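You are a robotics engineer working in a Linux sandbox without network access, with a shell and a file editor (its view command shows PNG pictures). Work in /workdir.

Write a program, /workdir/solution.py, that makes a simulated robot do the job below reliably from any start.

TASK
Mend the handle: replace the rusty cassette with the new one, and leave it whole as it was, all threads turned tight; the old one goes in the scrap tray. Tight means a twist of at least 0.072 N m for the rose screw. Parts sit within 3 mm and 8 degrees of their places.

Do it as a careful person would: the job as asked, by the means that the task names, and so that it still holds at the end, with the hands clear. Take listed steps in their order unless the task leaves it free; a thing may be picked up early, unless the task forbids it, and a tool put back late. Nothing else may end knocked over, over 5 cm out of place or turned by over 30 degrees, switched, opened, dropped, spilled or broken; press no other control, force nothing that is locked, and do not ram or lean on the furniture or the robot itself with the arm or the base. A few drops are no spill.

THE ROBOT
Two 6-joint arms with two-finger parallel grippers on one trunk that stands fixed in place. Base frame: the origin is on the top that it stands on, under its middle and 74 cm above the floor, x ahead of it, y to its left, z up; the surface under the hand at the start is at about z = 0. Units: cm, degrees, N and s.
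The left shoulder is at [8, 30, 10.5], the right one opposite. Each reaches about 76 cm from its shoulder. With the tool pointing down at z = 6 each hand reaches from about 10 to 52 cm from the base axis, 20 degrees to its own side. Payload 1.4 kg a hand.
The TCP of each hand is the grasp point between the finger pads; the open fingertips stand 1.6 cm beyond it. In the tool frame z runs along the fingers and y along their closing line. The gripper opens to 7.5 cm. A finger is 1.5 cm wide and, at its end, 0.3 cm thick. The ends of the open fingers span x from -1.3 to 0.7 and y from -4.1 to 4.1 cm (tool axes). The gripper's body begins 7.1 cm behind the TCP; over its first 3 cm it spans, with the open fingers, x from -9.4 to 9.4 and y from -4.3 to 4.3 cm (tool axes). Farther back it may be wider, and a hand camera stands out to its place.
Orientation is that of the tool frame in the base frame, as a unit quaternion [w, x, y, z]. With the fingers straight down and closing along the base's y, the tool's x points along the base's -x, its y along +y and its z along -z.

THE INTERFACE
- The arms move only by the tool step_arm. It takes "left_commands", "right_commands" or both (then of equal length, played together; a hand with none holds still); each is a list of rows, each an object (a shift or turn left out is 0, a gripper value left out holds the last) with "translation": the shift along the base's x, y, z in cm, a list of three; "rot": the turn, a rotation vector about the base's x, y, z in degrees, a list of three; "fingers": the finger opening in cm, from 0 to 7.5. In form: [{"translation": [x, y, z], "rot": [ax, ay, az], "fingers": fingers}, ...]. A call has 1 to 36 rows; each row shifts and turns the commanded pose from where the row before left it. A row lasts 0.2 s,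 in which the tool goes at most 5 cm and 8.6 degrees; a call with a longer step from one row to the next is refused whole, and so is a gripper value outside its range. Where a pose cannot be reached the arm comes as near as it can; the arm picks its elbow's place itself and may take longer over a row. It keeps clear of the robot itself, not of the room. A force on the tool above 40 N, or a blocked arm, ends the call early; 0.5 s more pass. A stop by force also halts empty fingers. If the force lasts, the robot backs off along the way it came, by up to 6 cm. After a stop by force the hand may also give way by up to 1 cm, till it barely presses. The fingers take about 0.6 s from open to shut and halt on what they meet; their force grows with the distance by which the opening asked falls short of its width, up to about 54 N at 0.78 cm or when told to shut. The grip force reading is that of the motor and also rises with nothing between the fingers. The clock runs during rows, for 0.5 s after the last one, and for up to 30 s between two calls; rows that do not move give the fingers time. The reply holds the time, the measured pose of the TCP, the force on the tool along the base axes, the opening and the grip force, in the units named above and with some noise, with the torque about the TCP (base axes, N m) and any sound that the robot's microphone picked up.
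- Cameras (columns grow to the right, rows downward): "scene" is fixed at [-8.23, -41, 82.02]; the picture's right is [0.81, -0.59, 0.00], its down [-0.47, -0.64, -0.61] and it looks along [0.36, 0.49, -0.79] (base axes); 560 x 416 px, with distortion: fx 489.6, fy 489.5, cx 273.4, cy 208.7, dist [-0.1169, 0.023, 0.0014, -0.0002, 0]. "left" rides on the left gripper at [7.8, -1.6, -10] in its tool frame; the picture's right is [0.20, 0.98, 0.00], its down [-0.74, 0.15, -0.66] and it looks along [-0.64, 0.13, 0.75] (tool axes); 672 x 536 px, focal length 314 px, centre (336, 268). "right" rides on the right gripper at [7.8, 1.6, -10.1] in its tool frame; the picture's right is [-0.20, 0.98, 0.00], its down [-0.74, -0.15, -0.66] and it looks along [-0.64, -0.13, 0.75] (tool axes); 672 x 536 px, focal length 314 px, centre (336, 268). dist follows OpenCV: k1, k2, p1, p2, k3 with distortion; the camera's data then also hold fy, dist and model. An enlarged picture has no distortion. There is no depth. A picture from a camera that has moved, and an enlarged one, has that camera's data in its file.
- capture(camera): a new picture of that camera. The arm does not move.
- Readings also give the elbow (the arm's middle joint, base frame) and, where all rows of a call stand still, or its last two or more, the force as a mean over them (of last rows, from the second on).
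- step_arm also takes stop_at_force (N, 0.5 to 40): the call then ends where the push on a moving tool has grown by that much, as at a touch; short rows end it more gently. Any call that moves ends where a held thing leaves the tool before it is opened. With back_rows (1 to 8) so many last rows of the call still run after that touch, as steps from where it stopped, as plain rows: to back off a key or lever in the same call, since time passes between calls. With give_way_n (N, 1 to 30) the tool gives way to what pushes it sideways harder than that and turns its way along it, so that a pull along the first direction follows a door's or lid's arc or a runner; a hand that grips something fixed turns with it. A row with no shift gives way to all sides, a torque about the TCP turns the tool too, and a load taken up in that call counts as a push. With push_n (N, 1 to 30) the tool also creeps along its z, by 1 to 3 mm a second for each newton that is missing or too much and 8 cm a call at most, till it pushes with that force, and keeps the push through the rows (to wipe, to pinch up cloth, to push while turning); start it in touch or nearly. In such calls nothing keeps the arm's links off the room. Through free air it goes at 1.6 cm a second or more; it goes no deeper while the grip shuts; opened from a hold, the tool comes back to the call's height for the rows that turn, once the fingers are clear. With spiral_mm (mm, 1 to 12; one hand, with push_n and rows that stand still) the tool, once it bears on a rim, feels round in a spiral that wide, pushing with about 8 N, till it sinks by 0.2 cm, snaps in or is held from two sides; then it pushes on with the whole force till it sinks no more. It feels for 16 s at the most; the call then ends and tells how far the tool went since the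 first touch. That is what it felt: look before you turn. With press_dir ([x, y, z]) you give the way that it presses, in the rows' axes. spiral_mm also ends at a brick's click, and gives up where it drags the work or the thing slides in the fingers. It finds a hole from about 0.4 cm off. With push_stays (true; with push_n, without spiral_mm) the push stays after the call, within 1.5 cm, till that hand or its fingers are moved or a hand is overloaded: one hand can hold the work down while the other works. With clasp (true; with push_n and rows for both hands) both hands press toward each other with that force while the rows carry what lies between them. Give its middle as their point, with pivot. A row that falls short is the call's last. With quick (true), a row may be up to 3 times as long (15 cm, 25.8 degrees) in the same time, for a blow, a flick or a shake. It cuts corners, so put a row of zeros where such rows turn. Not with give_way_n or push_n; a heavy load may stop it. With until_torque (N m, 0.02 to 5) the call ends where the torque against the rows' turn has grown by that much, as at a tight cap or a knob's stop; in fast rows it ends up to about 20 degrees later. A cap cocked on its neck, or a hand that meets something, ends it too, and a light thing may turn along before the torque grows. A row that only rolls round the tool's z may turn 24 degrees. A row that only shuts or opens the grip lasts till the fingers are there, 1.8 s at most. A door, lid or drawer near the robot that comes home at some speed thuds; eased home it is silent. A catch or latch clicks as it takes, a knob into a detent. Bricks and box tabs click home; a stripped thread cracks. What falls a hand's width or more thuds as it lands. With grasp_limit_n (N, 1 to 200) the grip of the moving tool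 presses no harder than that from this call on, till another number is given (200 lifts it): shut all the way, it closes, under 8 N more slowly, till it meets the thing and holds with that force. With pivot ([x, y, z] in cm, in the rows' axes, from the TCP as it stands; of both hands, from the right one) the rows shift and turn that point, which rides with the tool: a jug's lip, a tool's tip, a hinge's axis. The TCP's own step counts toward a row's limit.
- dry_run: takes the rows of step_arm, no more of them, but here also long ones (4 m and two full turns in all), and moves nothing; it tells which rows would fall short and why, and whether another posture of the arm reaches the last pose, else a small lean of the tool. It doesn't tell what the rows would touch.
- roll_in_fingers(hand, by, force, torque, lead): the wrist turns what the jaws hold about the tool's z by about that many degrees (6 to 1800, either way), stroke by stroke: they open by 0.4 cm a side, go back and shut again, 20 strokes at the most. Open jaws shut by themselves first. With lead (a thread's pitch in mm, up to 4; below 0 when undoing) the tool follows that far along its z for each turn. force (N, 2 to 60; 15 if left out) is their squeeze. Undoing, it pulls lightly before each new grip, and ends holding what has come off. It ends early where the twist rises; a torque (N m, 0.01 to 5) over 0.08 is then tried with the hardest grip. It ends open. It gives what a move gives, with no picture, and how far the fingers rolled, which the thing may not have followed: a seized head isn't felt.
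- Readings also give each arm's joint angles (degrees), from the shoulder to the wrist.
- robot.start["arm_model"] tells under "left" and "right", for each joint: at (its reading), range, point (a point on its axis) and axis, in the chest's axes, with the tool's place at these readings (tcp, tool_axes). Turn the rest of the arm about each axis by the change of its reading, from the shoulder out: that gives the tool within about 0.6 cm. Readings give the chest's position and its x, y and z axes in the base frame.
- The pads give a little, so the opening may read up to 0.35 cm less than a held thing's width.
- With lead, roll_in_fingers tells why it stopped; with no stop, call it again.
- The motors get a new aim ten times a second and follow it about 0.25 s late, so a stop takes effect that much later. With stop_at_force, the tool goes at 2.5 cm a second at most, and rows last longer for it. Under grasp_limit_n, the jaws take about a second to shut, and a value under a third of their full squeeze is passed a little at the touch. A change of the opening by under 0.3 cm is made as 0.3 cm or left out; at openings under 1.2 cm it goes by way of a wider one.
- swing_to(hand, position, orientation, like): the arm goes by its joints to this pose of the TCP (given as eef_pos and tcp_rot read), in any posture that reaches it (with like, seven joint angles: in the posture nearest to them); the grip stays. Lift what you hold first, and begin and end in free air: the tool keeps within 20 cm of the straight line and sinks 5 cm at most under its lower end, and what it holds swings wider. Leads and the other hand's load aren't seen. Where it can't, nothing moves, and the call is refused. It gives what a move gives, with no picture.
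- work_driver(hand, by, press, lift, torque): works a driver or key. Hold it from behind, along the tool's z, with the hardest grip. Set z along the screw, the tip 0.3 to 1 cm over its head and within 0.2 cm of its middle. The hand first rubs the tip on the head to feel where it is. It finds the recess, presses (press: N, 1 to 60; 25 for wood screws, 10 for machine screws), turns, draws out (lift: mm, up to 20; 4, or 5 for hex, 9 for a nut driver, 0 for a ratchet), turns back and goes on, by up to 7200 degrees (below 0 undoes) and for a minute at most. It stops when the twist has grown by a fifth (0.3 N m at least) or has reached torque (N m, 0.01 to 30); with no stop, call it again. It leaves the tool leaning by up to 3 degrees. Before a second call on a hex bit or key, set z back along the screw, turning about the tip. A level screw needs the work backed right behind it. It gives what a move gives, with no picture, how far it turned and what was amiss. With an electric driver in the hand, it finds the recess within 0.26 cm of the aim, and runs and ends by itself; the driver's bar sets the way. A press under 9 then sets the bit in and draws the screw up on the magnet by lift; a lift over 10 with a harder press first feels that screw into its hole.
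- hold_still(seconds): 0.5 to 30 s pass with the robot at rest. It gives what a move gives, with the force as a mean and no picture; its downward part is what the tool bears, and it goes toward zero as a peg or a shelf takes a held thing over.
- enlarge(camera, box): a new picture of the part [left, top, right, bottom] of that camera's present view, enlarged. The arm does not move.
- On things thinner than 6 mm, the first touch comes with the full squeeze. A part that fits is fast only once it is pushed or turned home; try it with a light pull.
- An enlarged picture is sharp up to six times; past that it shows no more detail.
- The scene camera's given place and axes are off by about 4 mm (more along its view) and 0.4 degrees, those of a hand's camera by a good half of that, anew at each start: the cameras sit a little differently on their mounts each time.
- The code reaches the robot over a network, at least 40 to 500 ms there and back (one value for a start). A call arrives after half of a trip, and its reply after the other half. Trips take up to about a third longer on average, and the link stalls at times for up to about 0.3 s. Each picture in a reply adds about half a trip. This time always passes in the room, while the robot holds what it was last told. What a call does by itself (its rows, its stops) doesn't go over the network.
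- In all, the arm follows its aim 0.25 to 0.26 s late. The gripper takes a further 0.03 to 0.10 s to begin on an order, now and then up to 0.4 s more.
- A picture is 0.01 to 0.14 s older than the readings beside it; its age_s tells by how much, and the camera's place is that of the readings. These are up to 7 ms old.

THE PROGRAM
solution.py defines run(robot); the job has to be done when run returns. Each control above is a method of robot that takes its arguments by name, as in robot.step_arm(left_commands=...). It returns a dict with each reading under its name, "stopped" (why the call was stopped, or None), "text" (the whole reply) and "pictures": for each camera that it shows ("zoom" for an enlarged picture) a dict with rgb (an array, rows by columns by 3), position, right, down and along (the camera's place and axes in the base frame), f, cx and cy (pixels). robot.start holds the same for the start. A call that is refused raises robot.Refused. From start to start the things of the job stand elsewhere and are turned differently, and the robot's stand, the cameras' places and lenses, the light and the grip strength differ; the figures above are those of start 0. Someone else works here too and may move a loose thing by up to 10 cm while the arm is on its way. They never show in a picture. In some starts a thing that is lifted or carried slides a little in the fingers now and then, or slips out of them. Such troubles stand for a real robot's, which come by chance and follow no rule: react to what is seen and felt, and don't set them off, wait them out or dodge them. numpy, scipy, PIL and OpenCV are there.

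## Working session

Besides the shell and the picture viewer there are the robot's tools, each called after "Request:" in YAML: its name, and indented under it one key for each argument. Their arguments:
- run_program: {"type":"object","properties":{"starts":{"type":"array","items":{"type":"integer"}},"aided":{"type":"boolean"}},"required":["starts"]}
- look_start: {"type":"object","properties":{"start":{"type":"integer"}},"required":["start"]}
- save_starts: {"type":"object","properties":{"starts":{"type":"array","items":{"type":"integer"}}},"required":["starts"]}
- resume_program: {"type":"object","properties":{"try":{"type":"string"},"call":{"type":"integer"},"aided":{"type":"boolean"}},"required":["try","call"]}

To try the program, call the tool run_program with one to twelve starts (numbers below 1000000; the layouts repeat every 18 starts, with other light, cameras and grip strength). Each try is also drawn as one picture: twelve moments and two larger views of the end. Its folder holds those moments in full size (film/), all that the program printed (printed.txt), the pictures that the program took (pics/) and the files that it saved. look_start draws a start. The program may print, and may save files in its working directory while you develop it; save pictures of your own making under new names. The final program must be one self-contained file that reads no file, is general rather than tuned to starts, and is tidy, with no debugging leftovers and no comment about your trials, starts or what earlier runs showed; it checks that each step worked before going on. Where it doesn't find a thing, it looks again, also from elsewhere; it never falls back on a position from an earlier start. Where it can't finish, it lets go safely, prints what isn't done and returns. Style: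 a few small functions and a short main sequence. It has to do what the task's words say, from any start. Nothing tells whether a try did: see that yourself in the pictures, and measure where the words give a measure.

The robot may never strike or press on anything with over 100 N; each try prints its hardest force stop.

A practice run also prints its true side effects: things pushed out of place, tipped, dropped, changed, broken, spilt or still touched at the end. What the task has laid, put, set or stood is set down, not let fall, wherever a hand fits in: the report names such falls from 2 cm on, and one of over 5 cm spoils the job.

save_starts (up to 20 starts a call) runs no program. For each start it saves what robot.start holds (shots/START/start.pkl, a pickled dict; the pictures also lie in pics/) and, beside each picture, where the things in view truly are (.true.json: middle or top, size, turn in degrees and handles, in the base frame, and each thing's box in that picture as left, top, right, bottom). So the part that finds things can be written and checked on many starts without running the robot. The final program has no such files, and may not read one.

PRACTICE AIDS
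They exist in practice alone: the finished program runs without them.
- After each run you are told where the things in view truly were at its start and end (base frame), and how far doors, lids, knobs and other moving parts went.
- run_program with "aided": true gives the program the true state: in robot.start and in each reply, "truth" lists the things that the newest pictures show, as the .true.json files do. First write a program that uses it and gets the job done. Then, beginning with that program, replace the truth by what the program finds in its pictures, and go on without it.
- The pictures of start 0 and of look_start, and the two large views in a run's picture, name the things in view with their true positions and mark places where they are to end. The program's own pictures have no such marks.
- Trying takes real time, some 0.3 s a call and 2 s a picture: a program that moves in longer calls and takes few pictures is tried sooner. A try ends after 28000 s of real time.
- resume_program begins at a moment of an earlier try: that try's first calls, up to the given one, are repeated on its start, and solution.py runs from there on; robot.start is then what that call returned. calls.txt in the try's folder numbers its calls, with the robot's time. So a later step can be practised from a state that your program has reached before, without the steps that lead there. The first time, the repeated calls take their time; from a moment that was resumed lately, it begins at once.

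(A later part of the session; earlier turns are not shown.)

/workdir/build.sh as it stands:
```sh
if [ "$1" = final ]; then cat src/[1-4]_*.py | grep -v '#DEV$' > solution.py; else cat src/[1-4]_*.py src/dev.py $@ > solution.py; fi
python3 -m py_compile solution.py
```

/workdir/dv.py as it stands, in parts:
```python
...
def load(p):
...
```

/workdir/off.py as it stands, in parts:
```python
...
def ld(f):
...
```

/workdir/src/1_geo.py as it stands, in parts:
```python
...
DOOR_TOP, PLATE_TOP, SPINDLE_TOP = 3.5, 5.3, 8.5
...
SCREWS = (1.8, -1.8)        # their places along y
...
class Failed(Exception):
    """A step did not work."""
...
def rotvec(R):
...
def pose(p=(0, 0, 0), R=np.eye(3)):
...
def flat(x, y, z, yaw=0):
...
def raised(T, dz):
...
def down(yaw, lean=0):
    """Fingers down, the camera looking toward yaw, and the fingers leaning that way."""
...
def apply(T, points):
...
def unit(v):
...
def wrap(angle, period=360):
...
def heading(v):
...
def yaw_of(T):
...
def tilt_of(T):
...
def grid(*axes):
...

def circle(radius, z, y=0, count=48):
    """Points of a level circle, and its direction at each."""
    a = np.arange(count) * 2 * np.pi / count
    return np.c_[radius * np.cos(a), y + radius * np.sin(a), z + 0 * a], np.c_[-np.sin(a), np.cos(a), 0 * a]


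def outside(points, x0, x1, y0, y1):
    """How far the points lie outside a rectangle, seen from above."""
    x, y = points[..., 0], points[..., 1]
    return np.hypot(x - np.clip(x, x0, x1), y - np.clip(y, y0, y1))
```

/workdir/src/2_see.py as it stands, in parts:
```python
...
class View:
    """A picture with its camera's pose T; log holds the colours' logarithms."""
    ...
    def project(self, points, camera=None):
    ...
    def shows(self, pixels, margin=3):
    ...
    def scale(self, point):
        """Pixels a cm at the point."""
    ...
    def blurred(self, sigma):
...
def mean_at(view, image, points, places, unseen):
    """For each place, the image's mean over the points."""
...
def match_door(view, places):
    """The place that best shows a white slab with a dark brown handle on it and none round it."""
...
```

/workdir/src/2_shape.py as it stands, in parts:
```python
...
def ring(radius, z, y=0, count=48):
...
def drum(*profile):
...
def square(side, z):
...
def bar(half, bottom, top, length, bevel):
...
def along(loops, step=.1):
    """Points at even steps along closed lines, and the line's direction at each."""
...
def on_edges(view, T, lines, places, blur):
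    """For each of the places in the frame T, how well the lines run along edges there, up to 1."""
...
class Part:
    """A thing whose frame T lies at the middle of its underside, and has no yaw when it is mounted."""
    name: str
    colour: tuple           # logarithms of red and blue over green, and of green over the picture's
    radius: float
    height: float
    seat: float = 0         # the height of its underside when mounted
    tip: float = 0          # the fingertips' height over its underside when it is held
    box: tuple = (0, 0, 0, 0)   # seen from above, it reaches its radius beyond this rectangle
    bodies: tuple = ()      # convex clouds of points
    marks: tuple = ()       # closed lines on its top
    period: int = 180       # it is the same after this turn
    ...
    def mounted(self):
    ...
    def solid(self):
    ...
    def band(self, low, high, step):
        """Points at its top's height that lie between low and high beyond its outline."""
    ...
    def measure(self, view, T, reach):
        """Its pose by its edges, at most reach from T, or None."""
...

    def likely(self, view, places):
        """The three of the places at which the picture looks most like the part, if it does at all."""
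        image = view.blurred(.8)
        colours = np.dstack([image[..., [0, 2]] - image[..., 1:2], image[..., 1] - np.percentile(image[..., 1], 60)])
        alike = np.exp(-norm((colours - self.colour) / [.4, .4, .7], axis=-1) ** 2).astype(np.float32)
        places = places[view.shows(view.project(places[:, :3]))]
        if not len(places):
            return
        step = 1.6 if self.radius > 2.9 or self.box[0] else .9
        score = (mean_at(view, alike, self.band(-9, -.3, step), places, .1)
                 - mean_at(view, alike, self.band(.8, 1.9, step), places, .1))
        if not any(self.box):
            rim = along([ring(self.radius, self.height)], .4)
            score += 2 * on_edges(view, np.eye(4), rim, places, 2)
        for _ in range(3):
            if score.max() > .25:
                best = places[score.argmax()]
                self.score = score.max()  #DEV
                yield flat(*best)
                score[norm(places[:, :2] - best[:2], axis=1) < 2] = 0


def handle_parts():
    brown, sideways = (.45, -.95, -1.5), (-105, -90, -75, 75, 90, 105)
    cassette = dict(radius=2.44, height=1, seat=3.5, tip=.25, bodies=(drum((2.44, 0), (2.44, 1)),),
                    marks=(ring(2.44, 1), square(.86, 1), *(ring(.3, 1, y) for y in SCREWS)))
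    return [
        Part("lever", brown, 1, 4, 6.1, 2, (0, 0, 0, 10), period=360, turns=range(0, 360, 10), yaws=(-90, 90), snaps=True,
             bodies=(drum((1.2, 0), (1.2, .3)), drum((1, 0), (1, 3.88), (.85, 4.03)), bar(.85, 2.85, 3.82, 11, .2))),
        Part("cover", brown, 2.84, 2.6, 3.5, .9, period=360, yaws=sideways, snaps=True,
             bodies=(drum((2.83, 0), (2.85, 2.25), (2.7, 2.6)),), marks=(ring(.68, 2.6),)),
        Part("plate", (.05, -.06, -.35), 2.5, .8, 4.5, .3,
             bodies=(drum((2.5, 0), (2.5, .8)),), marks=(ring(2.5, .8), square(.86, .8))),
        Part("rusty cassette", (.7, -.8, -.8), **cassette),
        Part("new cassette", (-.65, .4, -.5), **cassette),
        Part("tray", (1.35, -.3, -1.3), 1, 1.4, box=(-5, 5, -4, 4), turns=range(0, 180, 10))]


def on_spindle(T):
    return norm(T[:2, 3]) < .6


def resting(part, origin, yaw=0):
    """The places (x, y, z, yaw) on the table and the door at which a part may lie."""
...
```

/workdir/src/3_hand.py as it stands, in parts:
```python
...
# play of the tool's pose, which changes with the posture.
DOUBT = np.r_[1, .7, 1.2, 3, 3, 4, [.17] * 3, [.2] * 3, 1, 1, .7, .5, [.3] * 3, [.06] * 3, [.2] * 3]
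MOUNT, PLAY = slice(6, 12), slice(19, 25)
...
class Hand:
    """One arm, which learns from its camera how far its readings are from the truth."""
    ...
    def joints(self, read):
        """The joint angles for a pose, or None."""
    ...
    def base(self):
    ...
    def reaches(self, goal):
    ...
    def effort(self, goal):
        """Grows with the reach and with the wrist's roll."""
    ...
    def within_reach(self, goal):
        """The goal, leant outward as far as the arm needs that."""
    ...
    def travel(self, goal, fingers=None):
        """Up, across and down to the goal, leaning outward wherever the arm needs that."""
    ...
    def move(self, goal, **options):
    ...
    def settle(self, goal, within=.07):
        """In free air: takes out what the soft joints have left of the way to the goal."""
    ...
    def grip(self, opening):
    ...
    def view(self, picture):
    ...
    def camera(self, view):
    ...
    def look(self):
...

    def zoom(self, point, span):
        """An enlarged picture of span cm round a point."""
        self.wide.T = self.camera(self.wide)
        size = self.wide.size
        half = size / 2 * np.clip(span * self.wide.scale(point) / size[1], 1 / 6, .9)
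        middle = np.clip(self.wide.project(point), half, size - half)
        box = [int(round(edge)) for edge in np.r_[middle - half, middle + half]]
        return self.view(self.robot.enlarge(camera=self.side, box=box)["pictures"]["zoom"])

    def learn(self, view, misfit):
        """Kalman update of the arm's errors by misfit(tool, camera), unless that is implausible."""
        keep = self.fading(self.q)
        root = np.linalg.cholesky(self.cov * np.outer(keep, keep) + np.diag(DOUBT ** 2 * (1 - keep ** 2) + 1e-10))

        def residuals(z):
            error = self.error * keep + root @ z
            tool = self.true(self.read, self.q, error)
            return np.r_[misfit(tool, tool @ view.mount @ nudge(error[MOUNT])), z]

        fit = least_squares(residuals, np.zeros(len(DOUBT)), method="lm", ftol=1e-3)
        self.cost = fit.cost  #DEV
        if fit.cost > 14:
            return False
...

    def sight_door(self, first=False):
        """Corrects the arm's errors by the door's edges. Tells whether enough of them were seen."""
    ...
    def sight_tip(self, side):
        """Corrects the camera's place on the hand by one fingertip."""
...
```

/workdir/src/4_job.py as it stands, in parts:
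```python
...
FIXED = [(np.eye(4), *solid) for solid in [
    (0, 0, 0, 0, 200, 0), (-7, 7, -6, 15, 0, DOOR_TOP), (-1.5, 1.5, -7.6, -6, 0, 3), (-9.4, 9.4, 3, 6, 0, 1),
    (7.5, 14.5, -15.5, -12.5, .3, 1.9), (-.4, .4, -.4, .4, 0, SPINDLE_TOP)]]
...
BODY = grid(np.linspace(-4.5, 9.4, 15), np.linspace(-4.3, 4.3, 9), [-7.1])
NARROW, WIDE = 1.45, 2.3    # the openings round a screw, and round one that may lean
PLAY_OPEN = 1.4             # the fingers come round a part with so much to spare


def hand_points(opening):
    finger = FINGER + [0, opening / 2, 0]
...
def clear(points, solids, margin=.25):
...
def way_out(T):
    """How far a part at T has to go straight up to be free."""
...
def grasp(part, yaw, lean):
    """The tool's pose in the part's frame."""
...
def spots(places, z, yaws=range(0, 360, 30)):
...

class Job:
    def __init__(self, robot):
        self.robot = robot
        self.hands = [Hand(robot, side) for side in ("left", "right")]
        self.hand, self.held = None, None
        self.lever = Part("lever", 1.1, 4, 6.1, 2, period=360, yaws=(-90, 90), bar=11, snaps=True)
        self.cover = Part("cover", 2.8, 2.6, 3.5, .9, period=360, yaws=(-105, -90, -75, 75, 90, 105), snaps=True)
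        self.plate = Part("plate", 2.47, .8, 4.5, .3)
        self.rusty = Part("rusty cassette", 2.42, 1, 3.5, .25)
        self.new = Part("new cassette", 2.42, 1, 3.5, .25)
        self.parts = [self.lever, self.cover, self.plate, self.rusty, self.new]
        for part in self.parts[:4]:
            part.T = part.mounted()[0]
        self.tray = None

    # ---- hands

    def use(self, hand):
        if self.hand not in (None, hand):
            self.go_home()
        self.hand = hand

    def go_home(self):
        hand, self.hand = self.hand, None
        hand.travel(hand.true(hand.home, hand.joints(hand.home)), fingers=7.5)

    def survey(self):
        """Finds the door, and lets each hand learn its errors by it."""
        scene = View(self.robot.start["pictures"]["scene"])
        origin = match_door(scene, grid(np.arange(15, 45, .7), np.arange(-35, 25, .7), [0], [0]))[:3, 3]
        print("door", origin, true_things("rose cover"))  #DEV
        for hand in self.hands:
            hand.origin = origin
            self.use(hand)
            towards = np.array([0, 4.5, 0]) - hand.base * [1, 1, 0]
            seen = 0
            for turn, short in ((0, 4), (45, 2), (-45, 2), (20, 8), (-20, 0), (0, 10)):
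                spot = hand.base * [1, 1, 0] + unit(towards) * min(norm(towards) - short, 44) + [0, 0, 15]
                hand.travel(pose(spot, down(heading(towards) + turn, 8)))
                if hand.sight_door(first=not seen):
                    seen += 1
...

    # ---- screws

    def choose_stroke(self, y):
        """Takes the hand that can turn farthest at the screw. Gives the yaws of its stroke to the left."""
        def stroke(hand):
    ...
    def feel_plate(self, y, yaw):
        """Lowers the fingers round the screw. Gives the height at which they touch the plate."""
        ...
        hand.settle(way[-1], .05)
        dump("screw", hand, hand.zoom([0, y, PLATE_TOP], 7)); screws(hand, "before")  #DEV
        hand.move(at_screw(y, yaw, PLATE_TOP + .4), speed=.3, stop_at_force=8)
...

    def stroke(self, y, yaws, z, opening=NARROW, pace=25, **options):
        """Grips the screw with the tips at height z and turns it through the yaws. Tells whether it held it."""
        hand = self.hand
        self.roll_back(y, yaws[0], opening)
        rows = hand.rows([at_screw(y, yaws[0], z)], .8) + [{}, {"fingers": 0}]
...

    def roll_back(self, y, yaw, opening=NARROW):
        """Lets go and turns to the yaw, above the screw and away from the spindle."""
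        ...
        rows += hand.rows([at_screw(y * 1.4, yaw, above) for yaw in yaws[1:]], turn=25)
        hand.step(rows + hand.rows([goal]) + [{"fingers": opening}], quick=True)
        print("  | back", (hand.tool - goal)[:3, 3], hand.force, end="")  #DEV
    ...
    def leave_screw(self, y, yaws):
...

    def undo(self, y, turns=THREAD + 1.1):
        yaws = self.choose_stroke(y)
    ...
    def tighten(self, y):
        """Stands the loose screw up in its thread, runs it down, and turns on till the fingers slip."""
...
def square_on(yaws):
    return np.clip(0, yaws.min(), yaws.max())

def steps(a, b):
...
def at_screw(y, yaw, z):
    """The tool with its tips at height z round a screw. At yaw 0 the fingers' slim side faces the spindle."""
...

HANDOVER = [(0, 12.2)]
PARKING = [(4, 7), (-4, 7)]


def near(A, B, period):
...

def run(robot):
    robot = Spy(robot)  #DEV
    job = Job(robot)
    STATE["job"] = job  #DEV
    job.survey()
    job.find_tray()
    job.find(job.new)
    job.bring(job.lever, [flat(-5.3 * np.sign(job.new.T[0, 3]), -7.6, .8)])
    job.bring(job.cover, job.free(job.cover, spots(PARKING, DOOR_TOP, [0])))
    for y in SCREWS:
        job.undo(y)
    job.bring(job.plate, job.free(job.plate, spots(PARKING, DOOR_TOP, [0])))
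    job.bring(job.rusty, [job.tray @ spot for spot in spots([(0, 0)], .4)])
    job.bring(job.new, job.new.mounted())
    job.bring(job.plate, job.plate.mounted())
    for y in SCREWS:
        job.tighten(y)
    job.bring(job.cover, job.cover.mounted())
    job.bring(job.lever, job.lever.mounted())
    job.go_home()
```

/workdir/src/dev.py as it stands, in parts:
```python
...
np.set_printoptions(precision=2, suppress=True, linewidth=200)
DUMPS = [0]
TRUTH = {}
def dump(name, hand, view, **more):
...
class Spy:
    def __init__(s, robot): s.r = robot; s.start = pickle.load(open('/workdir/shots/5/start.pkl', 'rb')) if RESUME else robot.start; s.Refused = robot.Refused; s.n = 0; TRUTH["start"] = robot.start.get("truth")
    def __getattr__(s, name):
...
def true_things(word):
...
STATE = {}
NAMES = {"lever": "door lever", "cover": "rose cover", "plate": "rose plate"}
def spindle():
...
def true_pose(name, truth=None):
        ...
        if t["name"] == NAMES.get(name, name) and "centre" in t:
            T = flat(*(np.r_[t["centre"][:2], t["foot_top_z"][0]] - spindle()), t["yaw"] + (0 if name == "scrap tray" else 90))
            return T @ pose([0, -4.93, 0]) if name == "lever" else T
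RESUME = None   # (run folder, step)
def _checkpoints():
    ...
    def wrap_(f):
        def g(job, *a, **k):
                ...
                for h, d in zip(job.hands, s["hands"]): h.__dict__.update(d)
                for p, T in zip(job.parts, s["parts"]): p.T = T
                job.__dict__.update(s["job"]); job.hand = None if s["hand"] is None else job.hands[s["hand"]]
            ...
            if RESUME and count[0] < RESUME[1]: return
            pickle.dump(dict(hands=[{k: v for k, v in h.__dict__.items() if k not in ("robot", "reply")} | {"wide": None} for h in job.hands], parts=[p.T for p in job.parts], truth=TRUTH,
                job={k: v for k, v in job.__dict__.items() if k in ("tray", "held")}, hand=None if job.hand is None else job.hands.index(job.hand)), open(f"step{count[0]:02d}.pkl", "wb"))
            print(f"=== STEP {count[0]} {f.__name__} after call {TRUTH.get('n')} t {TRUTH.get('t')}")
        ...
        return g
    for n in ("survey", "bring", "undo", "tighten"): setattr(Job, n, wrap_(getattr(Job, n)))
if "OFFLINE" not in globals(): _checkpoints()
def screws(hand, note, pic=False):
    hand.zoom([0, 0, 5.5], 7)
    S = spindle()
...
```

View /workdir/tmp/a.png

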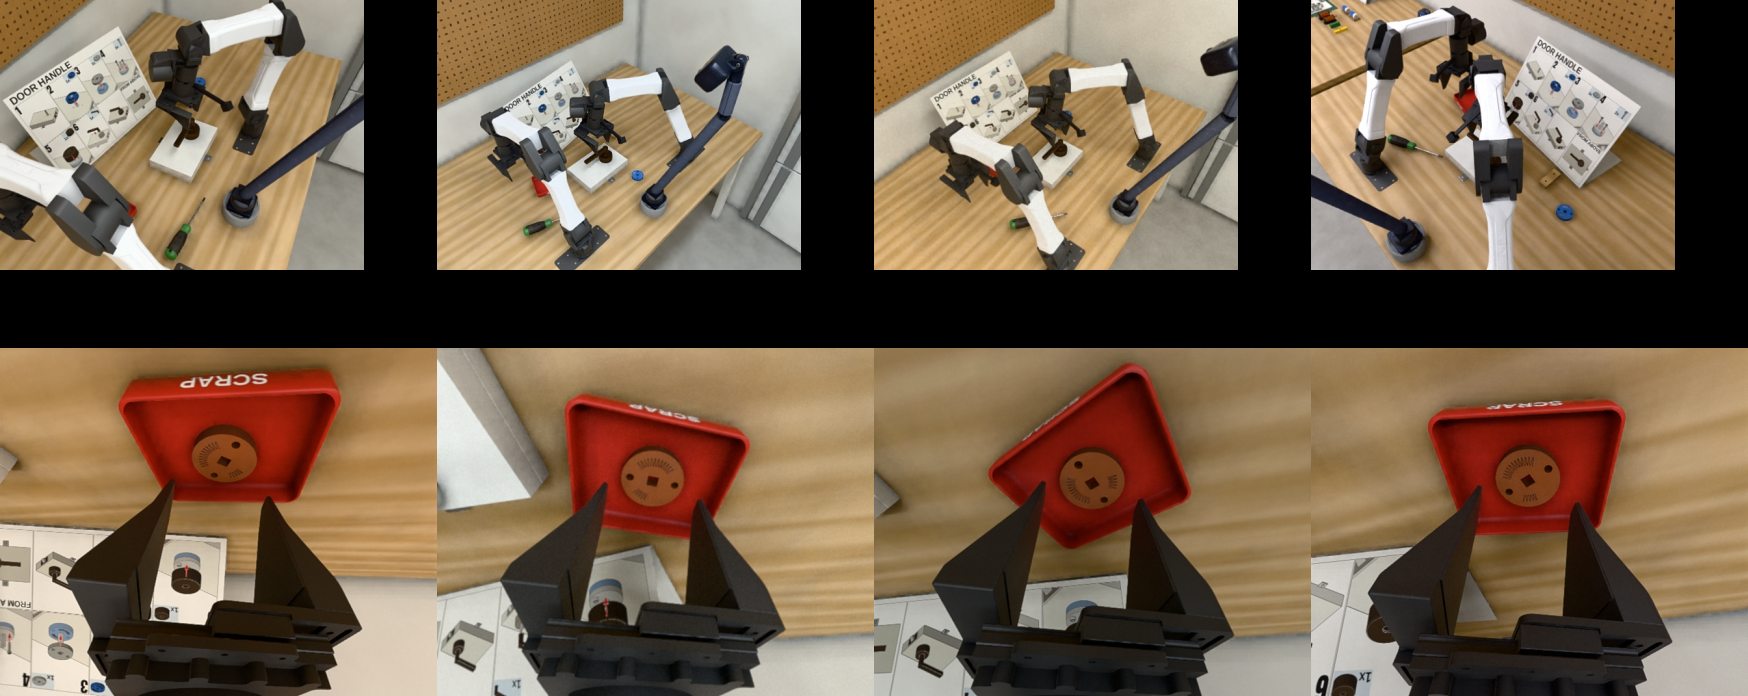

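```bash
cd /workdir; python3 - <<'E'
s=open('src/2_shape.py').read()
a=s.index('    def likely'); b=s.index('def on_spindle')
s=s[:a]+'''    def likely(self, view, places):
        """Up to three of the places at which the picture looks like the part, the best first."""
        image = view.blurred(.8)
        colours = np.dstack([image[..., [0, 2]] - image[..., 1:2], image[..., 1] - np.percentile(image[..., 1], 60)])
        alike = np.exp(-norm((colours - np.clip(colours, *self.colours)) / [.1, .1, .2], axis=-1) ** 2).astype(np.float32)
        sight = unit(view.T[:3, 3] - places[:, :3])
        places = places[view.shows(view.project(places[:, :3])) & (sight[:, 2] > .55)]
        if not len(places):
            return
        step = 1.6 if self.box[0] else .8
        within = mean_at(view, alike, self.band(-9, -.3, step), places, .3)
        places, within = places[within > .4], within[within > .4]
        if not len(places):
            return
        score = within - mean_at(view, alike, self.band(.8, 1.9, step), places, .1)
        if not any(self.box):
            score += on_edges(view, np.eye(4), along([ring(self.radius, self.height)], .4), places, 2)
        for _ in range(3):
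            if score.max() > .35:
                best = places[score.argmax()]
                self.score = score.max()  #DEV
                yield flat(*best)
                score[norm(places[:, :2] - best[:2], axis=1) < 2] = 0


def handle_parts():
    brown = (.25, -1.5, -3), (.65, -.5, -1.05)
    cassette = dict(radius=2.44, height=1, seat=3.5, tip=.25, bodies=(drum((2.44, 0), (2.44, 1)),),
                    marks=(ring(2.44, 1), square(.86, 1), *(ring(.3, 1, y) for y in SCREWS)))
    corners = grid([-5.3, 5.3], [-4.3, 4.3], [0])
    return [
        Part("lever", brown, 1, 4, 6.1, 2, (0, 0, 0, 10), period=360, turns=range(0, 360, 10), yaws=(-90, 90), snaps=True,
             bodies=(drum((1.2, 0), (1.2, .3)), drum((1, 0), (1, 3.88), (.85, 4.03)), bar(.85, 2.85, 3.82, 11, .2))),
        Part("cover", brown, 2.84, 2.6, 3.5, .9, period=360, yaws=(-105, -90, -75, 75, 90, 105), snaps=True,
             bodies=(drum((2.83, 0), (2.85, 2.25), (2.7, 2.6)),), marks=(ring(.68, 2.6),)),
        Part("plate", ((-.1, -.2, -.8), (.15, .1, -.15)), 2.5, .8, 4.5, .3,
             bodies=(drum((2.5, 0), (2.5, .8)),), marks=(ring(2.5, .8), square(.86, .8))),
        Part("rusty cassette", ((.5, -1.2, -1.5), (1, -.5, -.2)), **cassette),
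        Part("new cassette", ((-2, .15, -1.5), (-.25, 1, .5)), **cassette),
        Part("tray", ((.85, -.7, -3), (2.5, .2, 0)), .7, 2.2, box=(-5.3, 5.3, -4.3, 4.3), turns=range(0, 180, 10),
             bodies=(np.concatenate([corner + drum((.7, 0), (.7, 2.2)) for corner in corners]),))]


'''+s[b:]
s=s.replace("    colour: tuple           # logarithms of red and blue over green, and of green over the picture's","    colours: tuple          # the least and most logarithms of red and blue over green, and of green over the picture's")
open('src/2_shape.py','w').write(s)
E
cat > t.py <<'E'
from off import *
from collections import defaultdict
P={p.name:p for p in handle_parts()}; S=defaultdict(list); ims=[]
N={'door lever':'lever','rose cover':'cover','rose plate':'plate','scrap tray':'tray'}
fs=sorted(glob.glob('runs/027_start*/d005_scene.pkl'))+sorted(glob.glob('runs/027_start*/d*_wide.pkl'))[::2]
for f in fs:
    d=ld(f); v=d['view']; sc='scene' in f
    O=np.r_[[t for t in pickle.load(open(os.path.dirname(f)+'/d008_locate.pkl','rb'))['truth'] if t['name']=='rose cover'][0]['centre'][:2],0]
    if sc: v.T=pose(-O)@v.T
    for t in d['truth'] or []:
        n=N.get(t['name'],t['name'])
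        if n not in P or 'centre' not in t or n=='lever': continue
        c=np.r_[t['centre'][:2],t['foot_top_z'][0]]-O
        if norm(c[:2])<1 or (sc and n not in('tray','new cassette')): continue
        if not sc and (norm(c[:2]-d['tool'][:2,3])>(8 if n=='tray' else 8) or not v.shows(v.project(c),40)): continue
        t0=time.time(); C=[(T,P[n].score) for T in P[n].likely(v,resting(P[n],O))]; R=[(norm(T[:2,3]-c[:2]),s) for T,s in C]
        ok=bool(R) and R[0][0]<1.3
        S[n,sc].append([ok,R[0][0] if ok else np.nan,R[0][1] if ok else np.nan,time.time()-t0])
        if not ok and not sc: print(f[14:-4],n,(inv(d['tool'])@np.r_[c,1])[:3].round(),np.round(R,1).tolist())
        if n=='tray' and ok and not sc:
            F=P[n].measure(v,C[0][0],1.2); print('tray',None if F is None else (F[:3,3]-c,round(wrap(yaw_of(F)-t['yaw'],180),1)),round(P[n].share,2))
for k in sorted(S): a=np.array(S[k],float); print(k,len(a),np.nanmean(a,0),np.nanmin(a[:,2]).round(2))
E
OMP_NUM_THREADS=1 python3 t.py 2>&1 | cut -c1-160 | tail -40
```

```text
tray (array([-0.01, -0.03, -0.36]), np.float64(-1.8)) 0.67
tray (array([-0.09,  0.03,  0.01]), np.float64(0.3)) 0.8
tray (array([-0.24,  0.03, -0.45]), np.float64(-0.3)) 0.81
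tray (array([ 0.02,  0.19, -0.2 ]), np.float64(-0.1)) 0.77
tray (array([0.27, 0.28, 0.02]), np.float64(0.3)) 0.79
3/d037_wide cover [5. 6. 5.] [[21.0, 0.6], [25.6, 0.5], [27.4, 0.5]]
('cover', False) 18 [0.94 0.37 1.49 0.09] 1.06
('new cassette', False) 6 [1.   0.14 1.62 0.06] 1.35
('new cassette', True) 12 [0.75 0.75 1.27 0.13] 0.8
('plate', False) 13 [1.   0.21 1.22 0.08] 0.78
('rusty cassette', False) 6 [1.   0.34 1.54 0.06] 1.4
('tray', False) 5 [1.   0.35 0.69 0.1 ] 0.59
('tray', True) 12 [0.58 0.62 0.78 0.8 ] 0.51
```

```bash
cd /workdir; cp -r src src_bak1; python3 - <<'E'
s=open('src/4_job.py').read()
a=s.index('class Job:'); b=s.index('    # ---- screws')
s=s[:a]+'''class Job:
    def __init__(self, robot):
        self.robot = robot
        self.hands = [Hand(robot, side) for side in ("left", "right")]
        self.hand = None        # the one at work
        self.held = None        # the held part's pose in the tool's frame
        *self.parts, self.tray = handle_parts()
        self.lever, self.cover, self.plate, self.rusty, self.new = self.parts
        for part in self.parts[:4]:
            part.T = part.mounted()[0]
        self.origin = None      # of the door's frame

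    # ---- hands

    def use(self, hand):
        if self.hand not in (None, hand):
            self.go_home()
        self.hand = hand

    def go_home(self):
        hand, self.hand = self.hand, None
        hand.travel(hand.true(hand.home, hand.joints(hand.home)), fingers=7.5)

    def look_at(self, point, turn=0, short=2):
        """Takes the hand to where its camera looks down on the point."""
        hand = self.hand
        towards = np.r_[min(point[0], 12), point[1]] - hand.base[:2]
        spot = hand.base[:2] + unit(towards) * np.clip(norm(towards) - short, 15, 44)
        hand.travel(pose([*spot, 15], down(heading(towards) + turn, 8)))

    # ---- finding things

    def survey(self):
        """Finds the door, and lets each hand learn its errors by it."""
        scene = View(self.robot.start["pictures"]["scene"])
        self.origin = match_door(scene, grid(np.arange(15, 45, .7), np.arange(-35, 25, .7), [0], [0]))[:3, 3]
        print("door", self.origin, true_things("rose cover"))  #DEV
        for hand in self.hands:
            hand.origin = self.origin
            self.use(hand)
            seen = 0
            for turn, short in ((0, 4), (45, 2), (-45, 2), (20, 8), (-20, 0), (0, 10)):
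                self.look_at([0, 4.5], turn, short)
                if hand.sight_door(first=not seen):
                    seen += 1
                    if seen == 1:
                        hand.sight_tip(1), hand.sight_tip(-1)
                if seen == 3:
                    break
            if not seen:
                raise Failed(f"the {hand.side} hand does not see the door")

    def close_look(self, part, T, reach=1):
        """The part's pose near T by an enlarged picture, or None."""
        view = self.hand.zoom(apply(T, np.concatenate(part.bodies)), reach + .3)
        found = part.measure(view, T, reach)
        report(self, part, view, T, found)  #DEV
        return found

    def spot(self, part):
        """Looks for the part from where the hand is. Tells whether it was found."""
        others = [other.T[:3, 3] for other in self.parts if other is not part and other.T is not None]
        yaw = 0 if part.T is None else yaw_of(part.T)
        view = self.hand.look()
        report(self, part, view, None, None)  #DEV
        for T in part.likely(view, resting(part, self.origin, yaw)):
            T = self.close_look(part, T, 1.2)
            if T is not None and min(norm(others - T[:3, 3], axis=1)) > .5:
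                part.T = T
                return True
        return False

    def find(self, part):
        """Looks for the part where it was or seems to be, then all over the table."""
        scene = View(self.robot.capture(camera="scene")["pictures"]["scene"])
        scene.T = pose(-self.origin) @ scene.T
        hints = [T[:2, 3] for T in (part.T, next(part.likely(scene, resting(part, self.origin)), None)) if T is not None]
        table = grid([16, 28, 40], np.arange(-40, 40, 14)) - self.origin[:2]
        for point in hints + sorted(table, key=lambda point: norm(point - (hints + [0])[0])):
            self.use(min(self.hands, key=lambda hand: norm(point - hand.base[:2]) - 12 * (hand is self.hand)))
            self.look_at(point)
            self.hand.sight_door()
            if self.spot(part):
                return
        raise Failed(f"the {part.name} cannot be found")

    def locate(self, part):
        T = self.close_look(part, part.T)
        if T is None:
            raise Failed("it is not where it was")
        part.T = T

    def see_held(self, part):
        """Notes how the part truly sits in the fingers."""
        T = self.close_look(part, self.hand.tool @ self.held)
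        if T is not None:
            self.held = inv(self.hand.tool) @ T

    # ---- planning

    def solids(self, but):
        pole = (pose(-self.origin), 0, 0, 0, 0, 5.5, 99)
        walls = [] if self.tray.T is None else [(self.tray.T, *box, .1, self.tray.height) for box in (
            (-6, 6, 5, 5), (-6, 6, -5, -5), (6, 6, -5, 5), (-6, -6, -5, 5))]
        return FIXED + [pole] + walls + [part.solid() for part in self.parts if part is not but and part.T is not None]

    def usable(self, hand, part, T, G):
        """Whether the hand, with the grasp G, can take the part up from T or leave it there."""
        tool = T @ G
        return (clear(apply(tool, hand_points(2 * part.radius + PLAY_OPEN)), self.solids(part))
                and hand.reaches(tool) and hand.reaches(raised(tool, way_out(T))))

    def plans(self, part, T, places):
        """The hands and grasps that can take a part from T to one of the places, the easiest first."""
        for lean in (0, 7, 14, 21):
            ways = [(hand, grasp(part, yaw, lean)) for hand in self.hands for yaw in part.yaws]
            for hand, G in sorted(ways, key=lambda way: way[0].effort(T @ way[1]) + min(
                    way[0].effort(place @ way[1]) for place in places)):
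                if self.usable(hand, part, T, G) and any(self.usable(hand, part, place, G) for place in places):
                    yield hand, G

    def stops(self, part, places):
        """The places, and then spots on the door from which a new grip takes the part to one of them."""
        if places:
            yield places
            for spot in self.free(part, spots(HANDOVER, DOOR_TOP, range(0, 180, 30))):
                if next(self.plans(part, spot, places), None):
                    yield [spot, spot @ flat(0, 0, 0, 180)]

    def choose_grasp(self, part, places):
        for goals in self.stops(part, places):
            for way in self.plans(part, part.T, goals):
                return way
        raise Failed("no hand can take it where it has to go")

    def choose_place(self, part, places):
        G = inv(self.held)
        for goals in self.stops(part, places):
            for place in sorted(goals, key=lambda place: self.hand.effort(place @ G)):
                if self.usable(self.hand, part, place, G):
                    return place
        raise Failed("the hand cannot put it down anywhere")

    def free(self, part, places):
        body = part.band(-9, 0, .4) - [0, 0, .8]
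        return [place for place in places if clear(apply(place, body), self.solids(part)[len(FIXED):], .6)]

    # ---- moving parts

    def bring(self, part, places):
        """Takes the part to one of the places(), through whatever happens to it on the way."""
        for _ in range(10):
            try:
                if self.held is None:
                    if any(near(part.T, place, part.period) for place in places()):
                        return
                    self.pick(part, places())
                if self.held is not None:
                    self.put(part, self.choose_place(part, places()))
            except Failed as trouble:
                print(f"The {part.name}: {trouble}.")
                self.recover(part)
        raise Failed(f"the {part.name} could not be moved")

    def holds(self, part):
        return self.held is not None and abs(self.hand.width - 2 * part.radius) < .5

    def recover(self, part):
        """Comes straight up, and looks for the part unless it is still in the fingers."""
        hand = self.hand
        hand.step([{}] * 4)
        if not self.holds(part):
            self.held = None
            hand.grip(min(7.5, 2 * part.radius + PLAY_OPEN))
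        hand.move(hand.within_reach(raised(hand.tool, max(0, 11 - hand.tool[2, 3]))), speed=.8)
        if self.held is None:
            self.find(part)

    def pick(self, part, places):
        """Takes the part up, unless it turns out to lie otherwise than was planned for."""
        hand, G = self.choose_grasp(part, places)
        print("PLAN", part.name, hand.side, "yaw", round(yaw_of(part.T @ G)), "lean", round(180 - tilt_of(G)), TRUTH.get("t"), "call", TRUTH.get("n"))  #DEV
        self.use(hand)
        hand.travel(raised(part.T @ G, way_out(part.T)), fingers=min(7.5, 2 * part.radius + PLAY_OPEN))
        hand.sight_door()
        expected = part.T
        self.locate(part)
        if not near(part.T, expected, part.period, .8):
            return
        goal = part.T @ G
        hand.settle(raised(goal, min(way_out(part.T), part.height + .3)), .12)
        self.lower(goal, .3)
        hand.settle(goal)
        hand.grip(0)
        print("   gripped", hand.width, hand.force, (inv(goal) @ hand.tool)[:3, 3])  #DEV
        self.held = inv(G)
        if not self.holds(part):
            raise Failed("it is not between the fingers")
        if not hand.move(raised(goal, way_out(part.T)), speed=.8) or not self.holds(part):
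            raise Failed("it did not come up")
        print("   lifted", hand.width, hand.force, (inv(raised(goal, way_out(part.T))) @ hand.tool)[:3, 3])  #DEV

    def lower(self, goal, slack, beyond=0):
        """Goes down to the goal. A stop on the way may be the joints' friction, so it tries again."""
        for force in (8, 8, 12):
            self.hand.move(raised(goal, -beyond), speed=.4, stop_at_force=force)
            print("   lowered", self.hand.force, (self.hand.tool - goal)[:3, 3], rotvec(self.hand.tool[:3, :3] @ goal[:3, :3].T))  #DEV
            if (self.hand.tool - goal)[2, 3] < slack:
                return
        raise Failed("something is in the way down")

    def put(self, part, place):
        hand = self.hand
        print("   to", place[:3, 3], round(yaw_of(place)), "yaw", round(yaw_of(place @ inv(self.held))), TRUTH.get("t"), "call", TRUTH.get("n"))  #DEV
        hand.travel(raised(place, way_out(place) + .5) @ inv(self.held))
        hand.sight_door()
        if part is self.rusty and place[2, 3] < DOOR_TOP:
            self.check_tray()
        self.see_held(part)
        goal = place @ inv(self.held)
        if not self.holds(part) or not self.usable(hand, part, place, inv(self.held)):
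            raise Failed("it has slid in the fingers")
        hand.settle(raised(goal, way_out(place) - .1 if on_spindle(place) else 2), .05)
        self.lower(goal, .25 if on_spindle(place) and not part.snaps else .8, beyond=.2)
        if part.snaps and on_spindle(place):
            self.snap_home(goal)
        else:
            hand.move(raised(goal, max(0, (hand.tool - goal)[2, 3])))
        part.T, self.held = place, None
        hand.grip(min(7.5, 2 * part.radius + PLAY_OPEN))
        hand.move(raised(goal, way_out(place)))
        self.locate(part)

    def check_tray(self):
        """Makes sure that the tray is still under the hand."""
        expected = self.tray.T
        found = self.close_look(self.tray, expected)
        if found is not None:
            self.tray.T = found
        elif not self.spot(self.tray):
            self.find(self.tray)
        if not near(self.tray.T, expected, 180, 1):
            raise Failed("the tray has moved")

    def snap_home(self, goal):
        """Presses harder and harder till the part is heard to snap."""
        hand = self.hand
        hand.heard = ""
        for depth in np.arange(1, 3, .3):
            pressed = hand.move(raised(goal, -depth), speed=.2)
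            print("   pressed", hand.force, (hand.tool - goal)[:3, 3], hand.width)  #DEV
            if "snap" in hand.heard or not pressed:
                break
        hand.move(raised(hand.tool, .1))
        if "snap" not in hand.heard:
            raise Failed("it does not snap home")

'''+s[b:]
a=s.index('HANDOVER = ')
s=s[:a]+'''def run(robot):
    robot = Spy(robot)  #DEV
    job = Job(robot)
    STATE["job"] = job  #DEV
    job.survey()
    job.find(job.new)
    job.find(job.tray)
    job.bring(job.lever, lambda: [flat(-5.3 * np.sign(job.new.T[0, 3]), -7.6, .8)])
    job.bring(job.cover, lambda: job.free(job.cover, spots(PARKING, DOOR_TOP, [0])))
    for y in SCREWS:
        job.undo(y)
    job.bring(job.plate, lambda: job.free(job.plate, spots(PARKING, DOOR_TOP, [0])))
    job.bring(job.rusty, lambda: [job.tray.T @ spot for spot in spots([(0, 0)], .4)])
    job.bring(job.new, job.new.mounted)
    job.bring(job.plate, job.plate.mounted)
    for y in SCREWS:
        job.tighten(y)
    job.bring(job.cover, job.cover.mounted)
    job.bring(job.lever, job.lever.mounted)
    job.go_home()
'''
s=s.replace('''def hand_points''','''def near(A, B, period, within=.3):
    """Whether two poses are the same, to so much on the spindle and twice that elsewhere."""
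    return (norm((A - B)[:3, 3]) < within * (1 if on_spindle(B) else 3)
            and abs(wrap(yaw_of(A) - yaw_of(B), period)) < (8 if on_spindle(B) else 16))


def hand_points''',1)
s=s.replace('''PLAY_OPEN = 1.4 ''','''PARKING = [(4, 7), (-4, 7)]
HANDOVER = [(0, 12.2), (4, 12), (-4, 12), (4, 7), (-4, 7)]
PLAY_OPEN = 1.4 ''')
s=s.replace("near(part.T, expected, part.period, .8)","near(part.T, expected, part.period, .4)").replace("near(self.tray.T, expected, 180, 1)","near(self.tray.T, expected, 180)")
s=s.replace('hand.zoom([0, y, PLATE_TOP], 7)','hand.zoom([0, y, PLATE_TOP], 3.5)')
open('src/4_job.py','w').write(s)

s=open('src/3_hand.py').read()
a=s.index('    def zoom'); b=s.index('    def learn')
s=s[:a]+'''    def zoom(self, points, margin):
        """An enlarged picture of the points and so many cm round them."""
        wide, points = self.wide, np.reshape(points, (-1, 3))
        wide.T = self.camera(wide)
        pixels = np.clip(wide.project(points), 0, wide.size)
        span = np.ptp(pixels, axis=0) + 2 * margin * wide.scale(points.mean(0))
        half = wide.size / 2 * np.clip(max(span / wide.size), 1 / 6, .9)
        middle = np.clip((pixels.min(0) + pixels.max(0)) / 2, half, wide.size - half)
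        box = [int(round(edge)) for edge in np.r_[middle - half, middle + half]]
        return self.view(self.robot.enlarge(camera=self.side, box=box)["pictures"]["zoom"])

'''+s[b:]
s=s.replace("[.2] * 3, 1, 1, .7, .5,","[.2] * 3, 1.5, 1.5, .7, .5,")
open('src/3_hand.py','w').write(s)
s=open('src/1_geo.py').read()
a=s.index('def circle'); b=s.index('def outside')
s=s[:a]+s[b:]
open('src/1_geo.py','w').write(s)

s=open('src/dev.py').read()
s=s.replace('''DUMPS = [0]''','''import builtins
def print(*a, **k):
    if "OFFLINE" in globals(): return builtins.print(*a, **k)
    with open("log.txt", "a") as f: builtins.print(*a, **k, file=f)
    if a and str(a[0]).startswith(("The ", "Not done", "RESULT")): builtins.print(*a, **k)
DUMPS = [0]''')
s=s.replace("s.start = pickle.load(open('/workdir/shots/5/start.pkl', 'rb')) if RESUME else robot.start;","s.start = pickle.load(open(f'/workdir/runs/{RESUME[0]}/start.pkl', 'rb')) if RESUME else robot.start; pickle.dump(dict(s.start), open('start.pkl', 'wb'));")
s=s.replace('"plate": "rose plate"}','"plate": "rose plate", "tray": "scrap tray"}').replace('name == "scrap tray" else 90','name == "tray" else 90')
s=s.replace('zip(job.parts, s["parts"])','zip(job.parts + [job.tray], s["parts"])').replace('[p.T for p in job.parts]','[p.T for p in job.parts + [job.tray]]').replace('("tray", "held")','("origin", "held")')
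s=s.replace('("survey", "bring", "undo", "tighten")','("survey", "find", "bring", "undo", "tighten")').replace("hand.zoom([0, 0, 5.5], 7)","hand.zoom([0, 0, 5.5], 3.5)")
s=s.replace('''def screws(hand, note, pic=False):
''','''def report(job, part, view, T, found):
    true = true_pose(part.name) if TRUTH.get("start") else None
    dump("wide" if T is None else "held" if job.held is not None and part is not job.tray else "locate", job.hand, view, part=part.name, T=T, found=found, true=true)
    if T is None: return
    show = lambda A: None if A is None else f"{A[:3, 3]} {yaw_of(A):.0f}"
    print("   see", part.name, show(T), "->", None if found is None else f"{(found - T)[:3, 3]} {rotvec(found[:3, :3] @ T[:3, :3].T).round(1)}", round(part.share, 2),
          "| err", None if found is None or true is None else f"{(found - true)[:3, 3].round(1)} {wrap(yaw_of(found) - yaw_of(true), part.period):.0f}", true_things(NAMES.get(part.name, part.name)) if found is None else "")
def screws(hand, note, pic=False):
    if not TRUTH.get("start"): return
''')
open('src/dev.py','w').write(s)
E
sh build.sh; cat fake.py | head -60; cat ff.sh
```

```text
from off import *
import io,contextlib
def truth_of(s):
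    T={}
    for f in glob.glob(f'shots/{s}/pics/*.true.json'):
        for t in json.load(open(f))['things']:
            if 'centre' in t: T[t['name']]=t
    if 'new cassette' not in T: T['new cassette']=dict(name='new cassette',centre=[30,-33,.5],yaw=40,foot_top_z=[0,1])
    return list(T.values())
class Fake:
    Refused=RuntimeError
    def __init__(s,n):
        s.start=pickle.load(open(f'shots/{n}/start.pkl','rb')); s.start['truth']=truth_of(n)
        s.h={k:Hand(s,k) for k in('left','right')}; s.T={k:h.read.copy() for k,h in s.h.items()}; s.w=dict(left=7.5,right=7.5); s.t=0; s.bad=0; s.q={k:h.q for k,h in s.h.items()}
    def step_arm(s,left_commands,right_commands,**o):
        stop=None
        for k,rows in(('left',left_commands),('right',right_commands)):
            for r in rows:
                t,v=np.array(r.get('translation',[0,0,0.])),np.array(r.get('rot',[0,0,0.]))
                pure=norm(t)==0 and norm(v)>0 and abs(abs(unit(v)@s.T[k][:3,2])-1)<1e-4
                assert norm(t)<=5 and norm(v)<=(25.8 if o.get('quick') else 8.6),(t,v)
                s.T[k]=pose(s.T[k][:3,3]+t,rot(v)@s.T[k][:3,:3])
                if 'fingers' in r:
                    s.w[k]=r['fingers']
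                    if r['fingers']==0:
                        f=sys._getframe()
                        while f and 'part' not in f.f_locals: f=f.f_back
                        s.w[k]=2*f.f_locals['part'].radius if f else .77
                if norm(t)+norm(v)>0:
                    q=s.h[k].joints(s.T[k]); h=s.h[k]
                    if q is None or min((q-h.range[:,0]).min(),(h.range[:,1]-q).min())<-1: s.bad+=1; print('      BAD',k,s.T[k][:3,3],q)
                    else: s.q[k]=q
                if o.get('stop_at_force')==4 and s.T[k][2,3]<PLATE_TOP+TIP and norm(t)>0: stop='touch'; break
        s.t+=.2*len(rows)+.9
        r=dict(stopped=stop,time_s=s.t)
        for k in s.T:
            x,y,z,w=Rotation.from_matrix(s.T[k][:3,:3]).as_quat(); q=s.q[k]
            r.update({k+'_tcp_rot':[w,x,y,z],k+'_eef_pos':s.T[k][:3,3],k+'_joint angles':[*q[:2],0,*q[2:]],k+'_grip_width':s.w[k],k+'_force':[0,0,0],k+'_moment':[0,0,0]})
        return r
def sd(self,first=False): self.origin[:]=spindle(); return True
Hand.sight_door=sd; Hand.sight_tip=lambda *a:True; Hand.zoom=Hand.look=lambda *a:None
exec(open('stub.py').read())
Job.locate=Job.see_held=lambda *a:None
for n in map(int,sys.argv[1:]):
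    f=Fake(n); o=io.StringIO(); t=time.time()
    with contextlib.redirect_stdout(o):
        try: run(f)
        except Failed as e: print('FAILED',e)
    print('==',n,'sim',round(f.t),'cpu',round(time.time()-t),'bad',f.bad)
    print('\n'.join(l[:100] for l in o.getvalue().split('\n') if l[:4] in('PLAN','SCRE','FAIL')or'BAD'in l)[:2500])
export OMP_NUM_THREADS=1; (timeout 500 python3 fake.py $1 > tmp/f1.txt 2>&1 & timeout 500 python3 fake.py $2 > tmp/f2.txt 2>&1; wait); cat tmp/f1.txt tmp/f2.txt | cut -c1-75 | sed 's/PLAN //; s/ cassette//; s/  */ /g; s/\] .*/]/' | awk '/^==/{printf "\n%s\n",$0;next}{printf "%s | ",$0}'
```

```bash
cd /workdir; python3 - <<'E'
s=open('src/4_job.py').read()
s=s.replace('''    return np.clip(0, yaws.min(), yaws.max())''','''    return np.clip(0, yaws.min() + 12, yaws.max() - 12)''')
s=s.replace("NARROW, WIDE = 1.45, 2.3    # the openings round a screw, and round one that may lean","CAGE, NARROW, WIDE = 1, 1.45, 3   # openings round a screw: guiding it, clear of it, and clear of it when it leans")
s=s.replace('''    def undo(self, y''','''    def stand_up(self, y, yaws, z):
        """Rights a loose screw from two sides without squeezing it, so that it sinks into its thread."""
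        hand, way = self.hand, steps(square_on(yaws), yaws[abs(yaws).argmax()])
        rows = hand.rows([at_screw(y, way[0], z)]) + [{}, {"fingers": CAGE}, {}, {}, {"fingers": 2.5}]
        rows += hand.rows([at_screw(y * 1.4, yaw, z) for yaw in way])
        for out, opening in ((1.26, 2), (1.12, 1.5), (1, CAGE)):
            rows += hand.rows([at_screw(y * out, way[-1], z)]) + [{}, {"fingers": opening}]
        hand.step(rows + [{}, {}], stop_at_force=20)

    def undo(self, y''')
s=s.replace('''        for _ in range(3):
            self.stroke(y, steps(square_on(yaws), yaws[abs(yaws).argmax()]), level + .3, WIDE)
            screws(self.hand, "stood")  #DEV
''','''        self.stand_up(y, yaws, level + .3)
        screws(self.hand, "stood")  #DEV
''')
s=s.replace("def stroke(self, y, yaws, z, opening=NARROW, pace=25","def stroke(self, y, yaws, z, pace=25").replace("self.roll_back(y, yaws[0], opening)","self.roll_back(y, yaws[0])").replace("def roll_back(self, y, yaw, opening=NARROW)","def roll_back(self, y, yaw)")
s=s.replace('''hand.rows([goal]) + [{"fingers": opening}], quick=True)''','''hand.rows([goal]) + [{"fingers": NARROW}], quick=True)''')
open('src/4_job.py','w').write(s)
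E
cat > x2.py <<'E'
def state(job, note):
    hand = job.hand
    hand.travel(pose([-1, 0, 12], down(0))); hand.sight_door()
    view = hand.zoom([0, 0, 6], 3.3); dump("heads", hand, view)
    S = spindle(); L = sorted([t for t in TRUTH["now"] if t["name"] == "rose screw"], key=lambda t: -t["centre"][1])
    print("STATE", note, [((np.array(t["centre"]) - S)[:2].round(1).tolist(), t["tilt"], t["foot_top_z"][0]) for t in L], [t["yaw"] for t in TRUTH["now"] if t["name"] in ("rose plate", "new cassette")])
    return [t["foot_top_z"][0] < 3.4 and t["tilt"] < 6 for t in L]
def cycles(job):
    for k in range(4):
        ok = state(job, "mounted")
        for y, good in zip(SCREWS, ok):
            if not good:
                yaws = job.choose_stroke(y)[::-1]
                level = job.feel_plate(y, square_on(yaws))
                job.stand_up(y, yaws, level + .3); job.leave_screw(y, yaws)
        if not all(ok): state(job, "caged")
        job.bring(job.plate, lambda: job.free(job.plate, spots(PARKING, DOOR_TOP, [0])))
        job.bring(job.plate, job.plate.mounted)
    state(job, "mounted")
_t = Job.tighten
def tighten(job, y):
    if y > 0: cycles(job)
    _t(job, y)
    state(job, "tight")
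Job.tighten = tighten
_run = run
def run(robot):
    try: _run(robot); print("RESULT done", TRUTH["t"])
    except Failed as e: print("RESULT failed", e, TRUTH["t"])
E
sh build.sh x2.py
```

```text
(no output)
```

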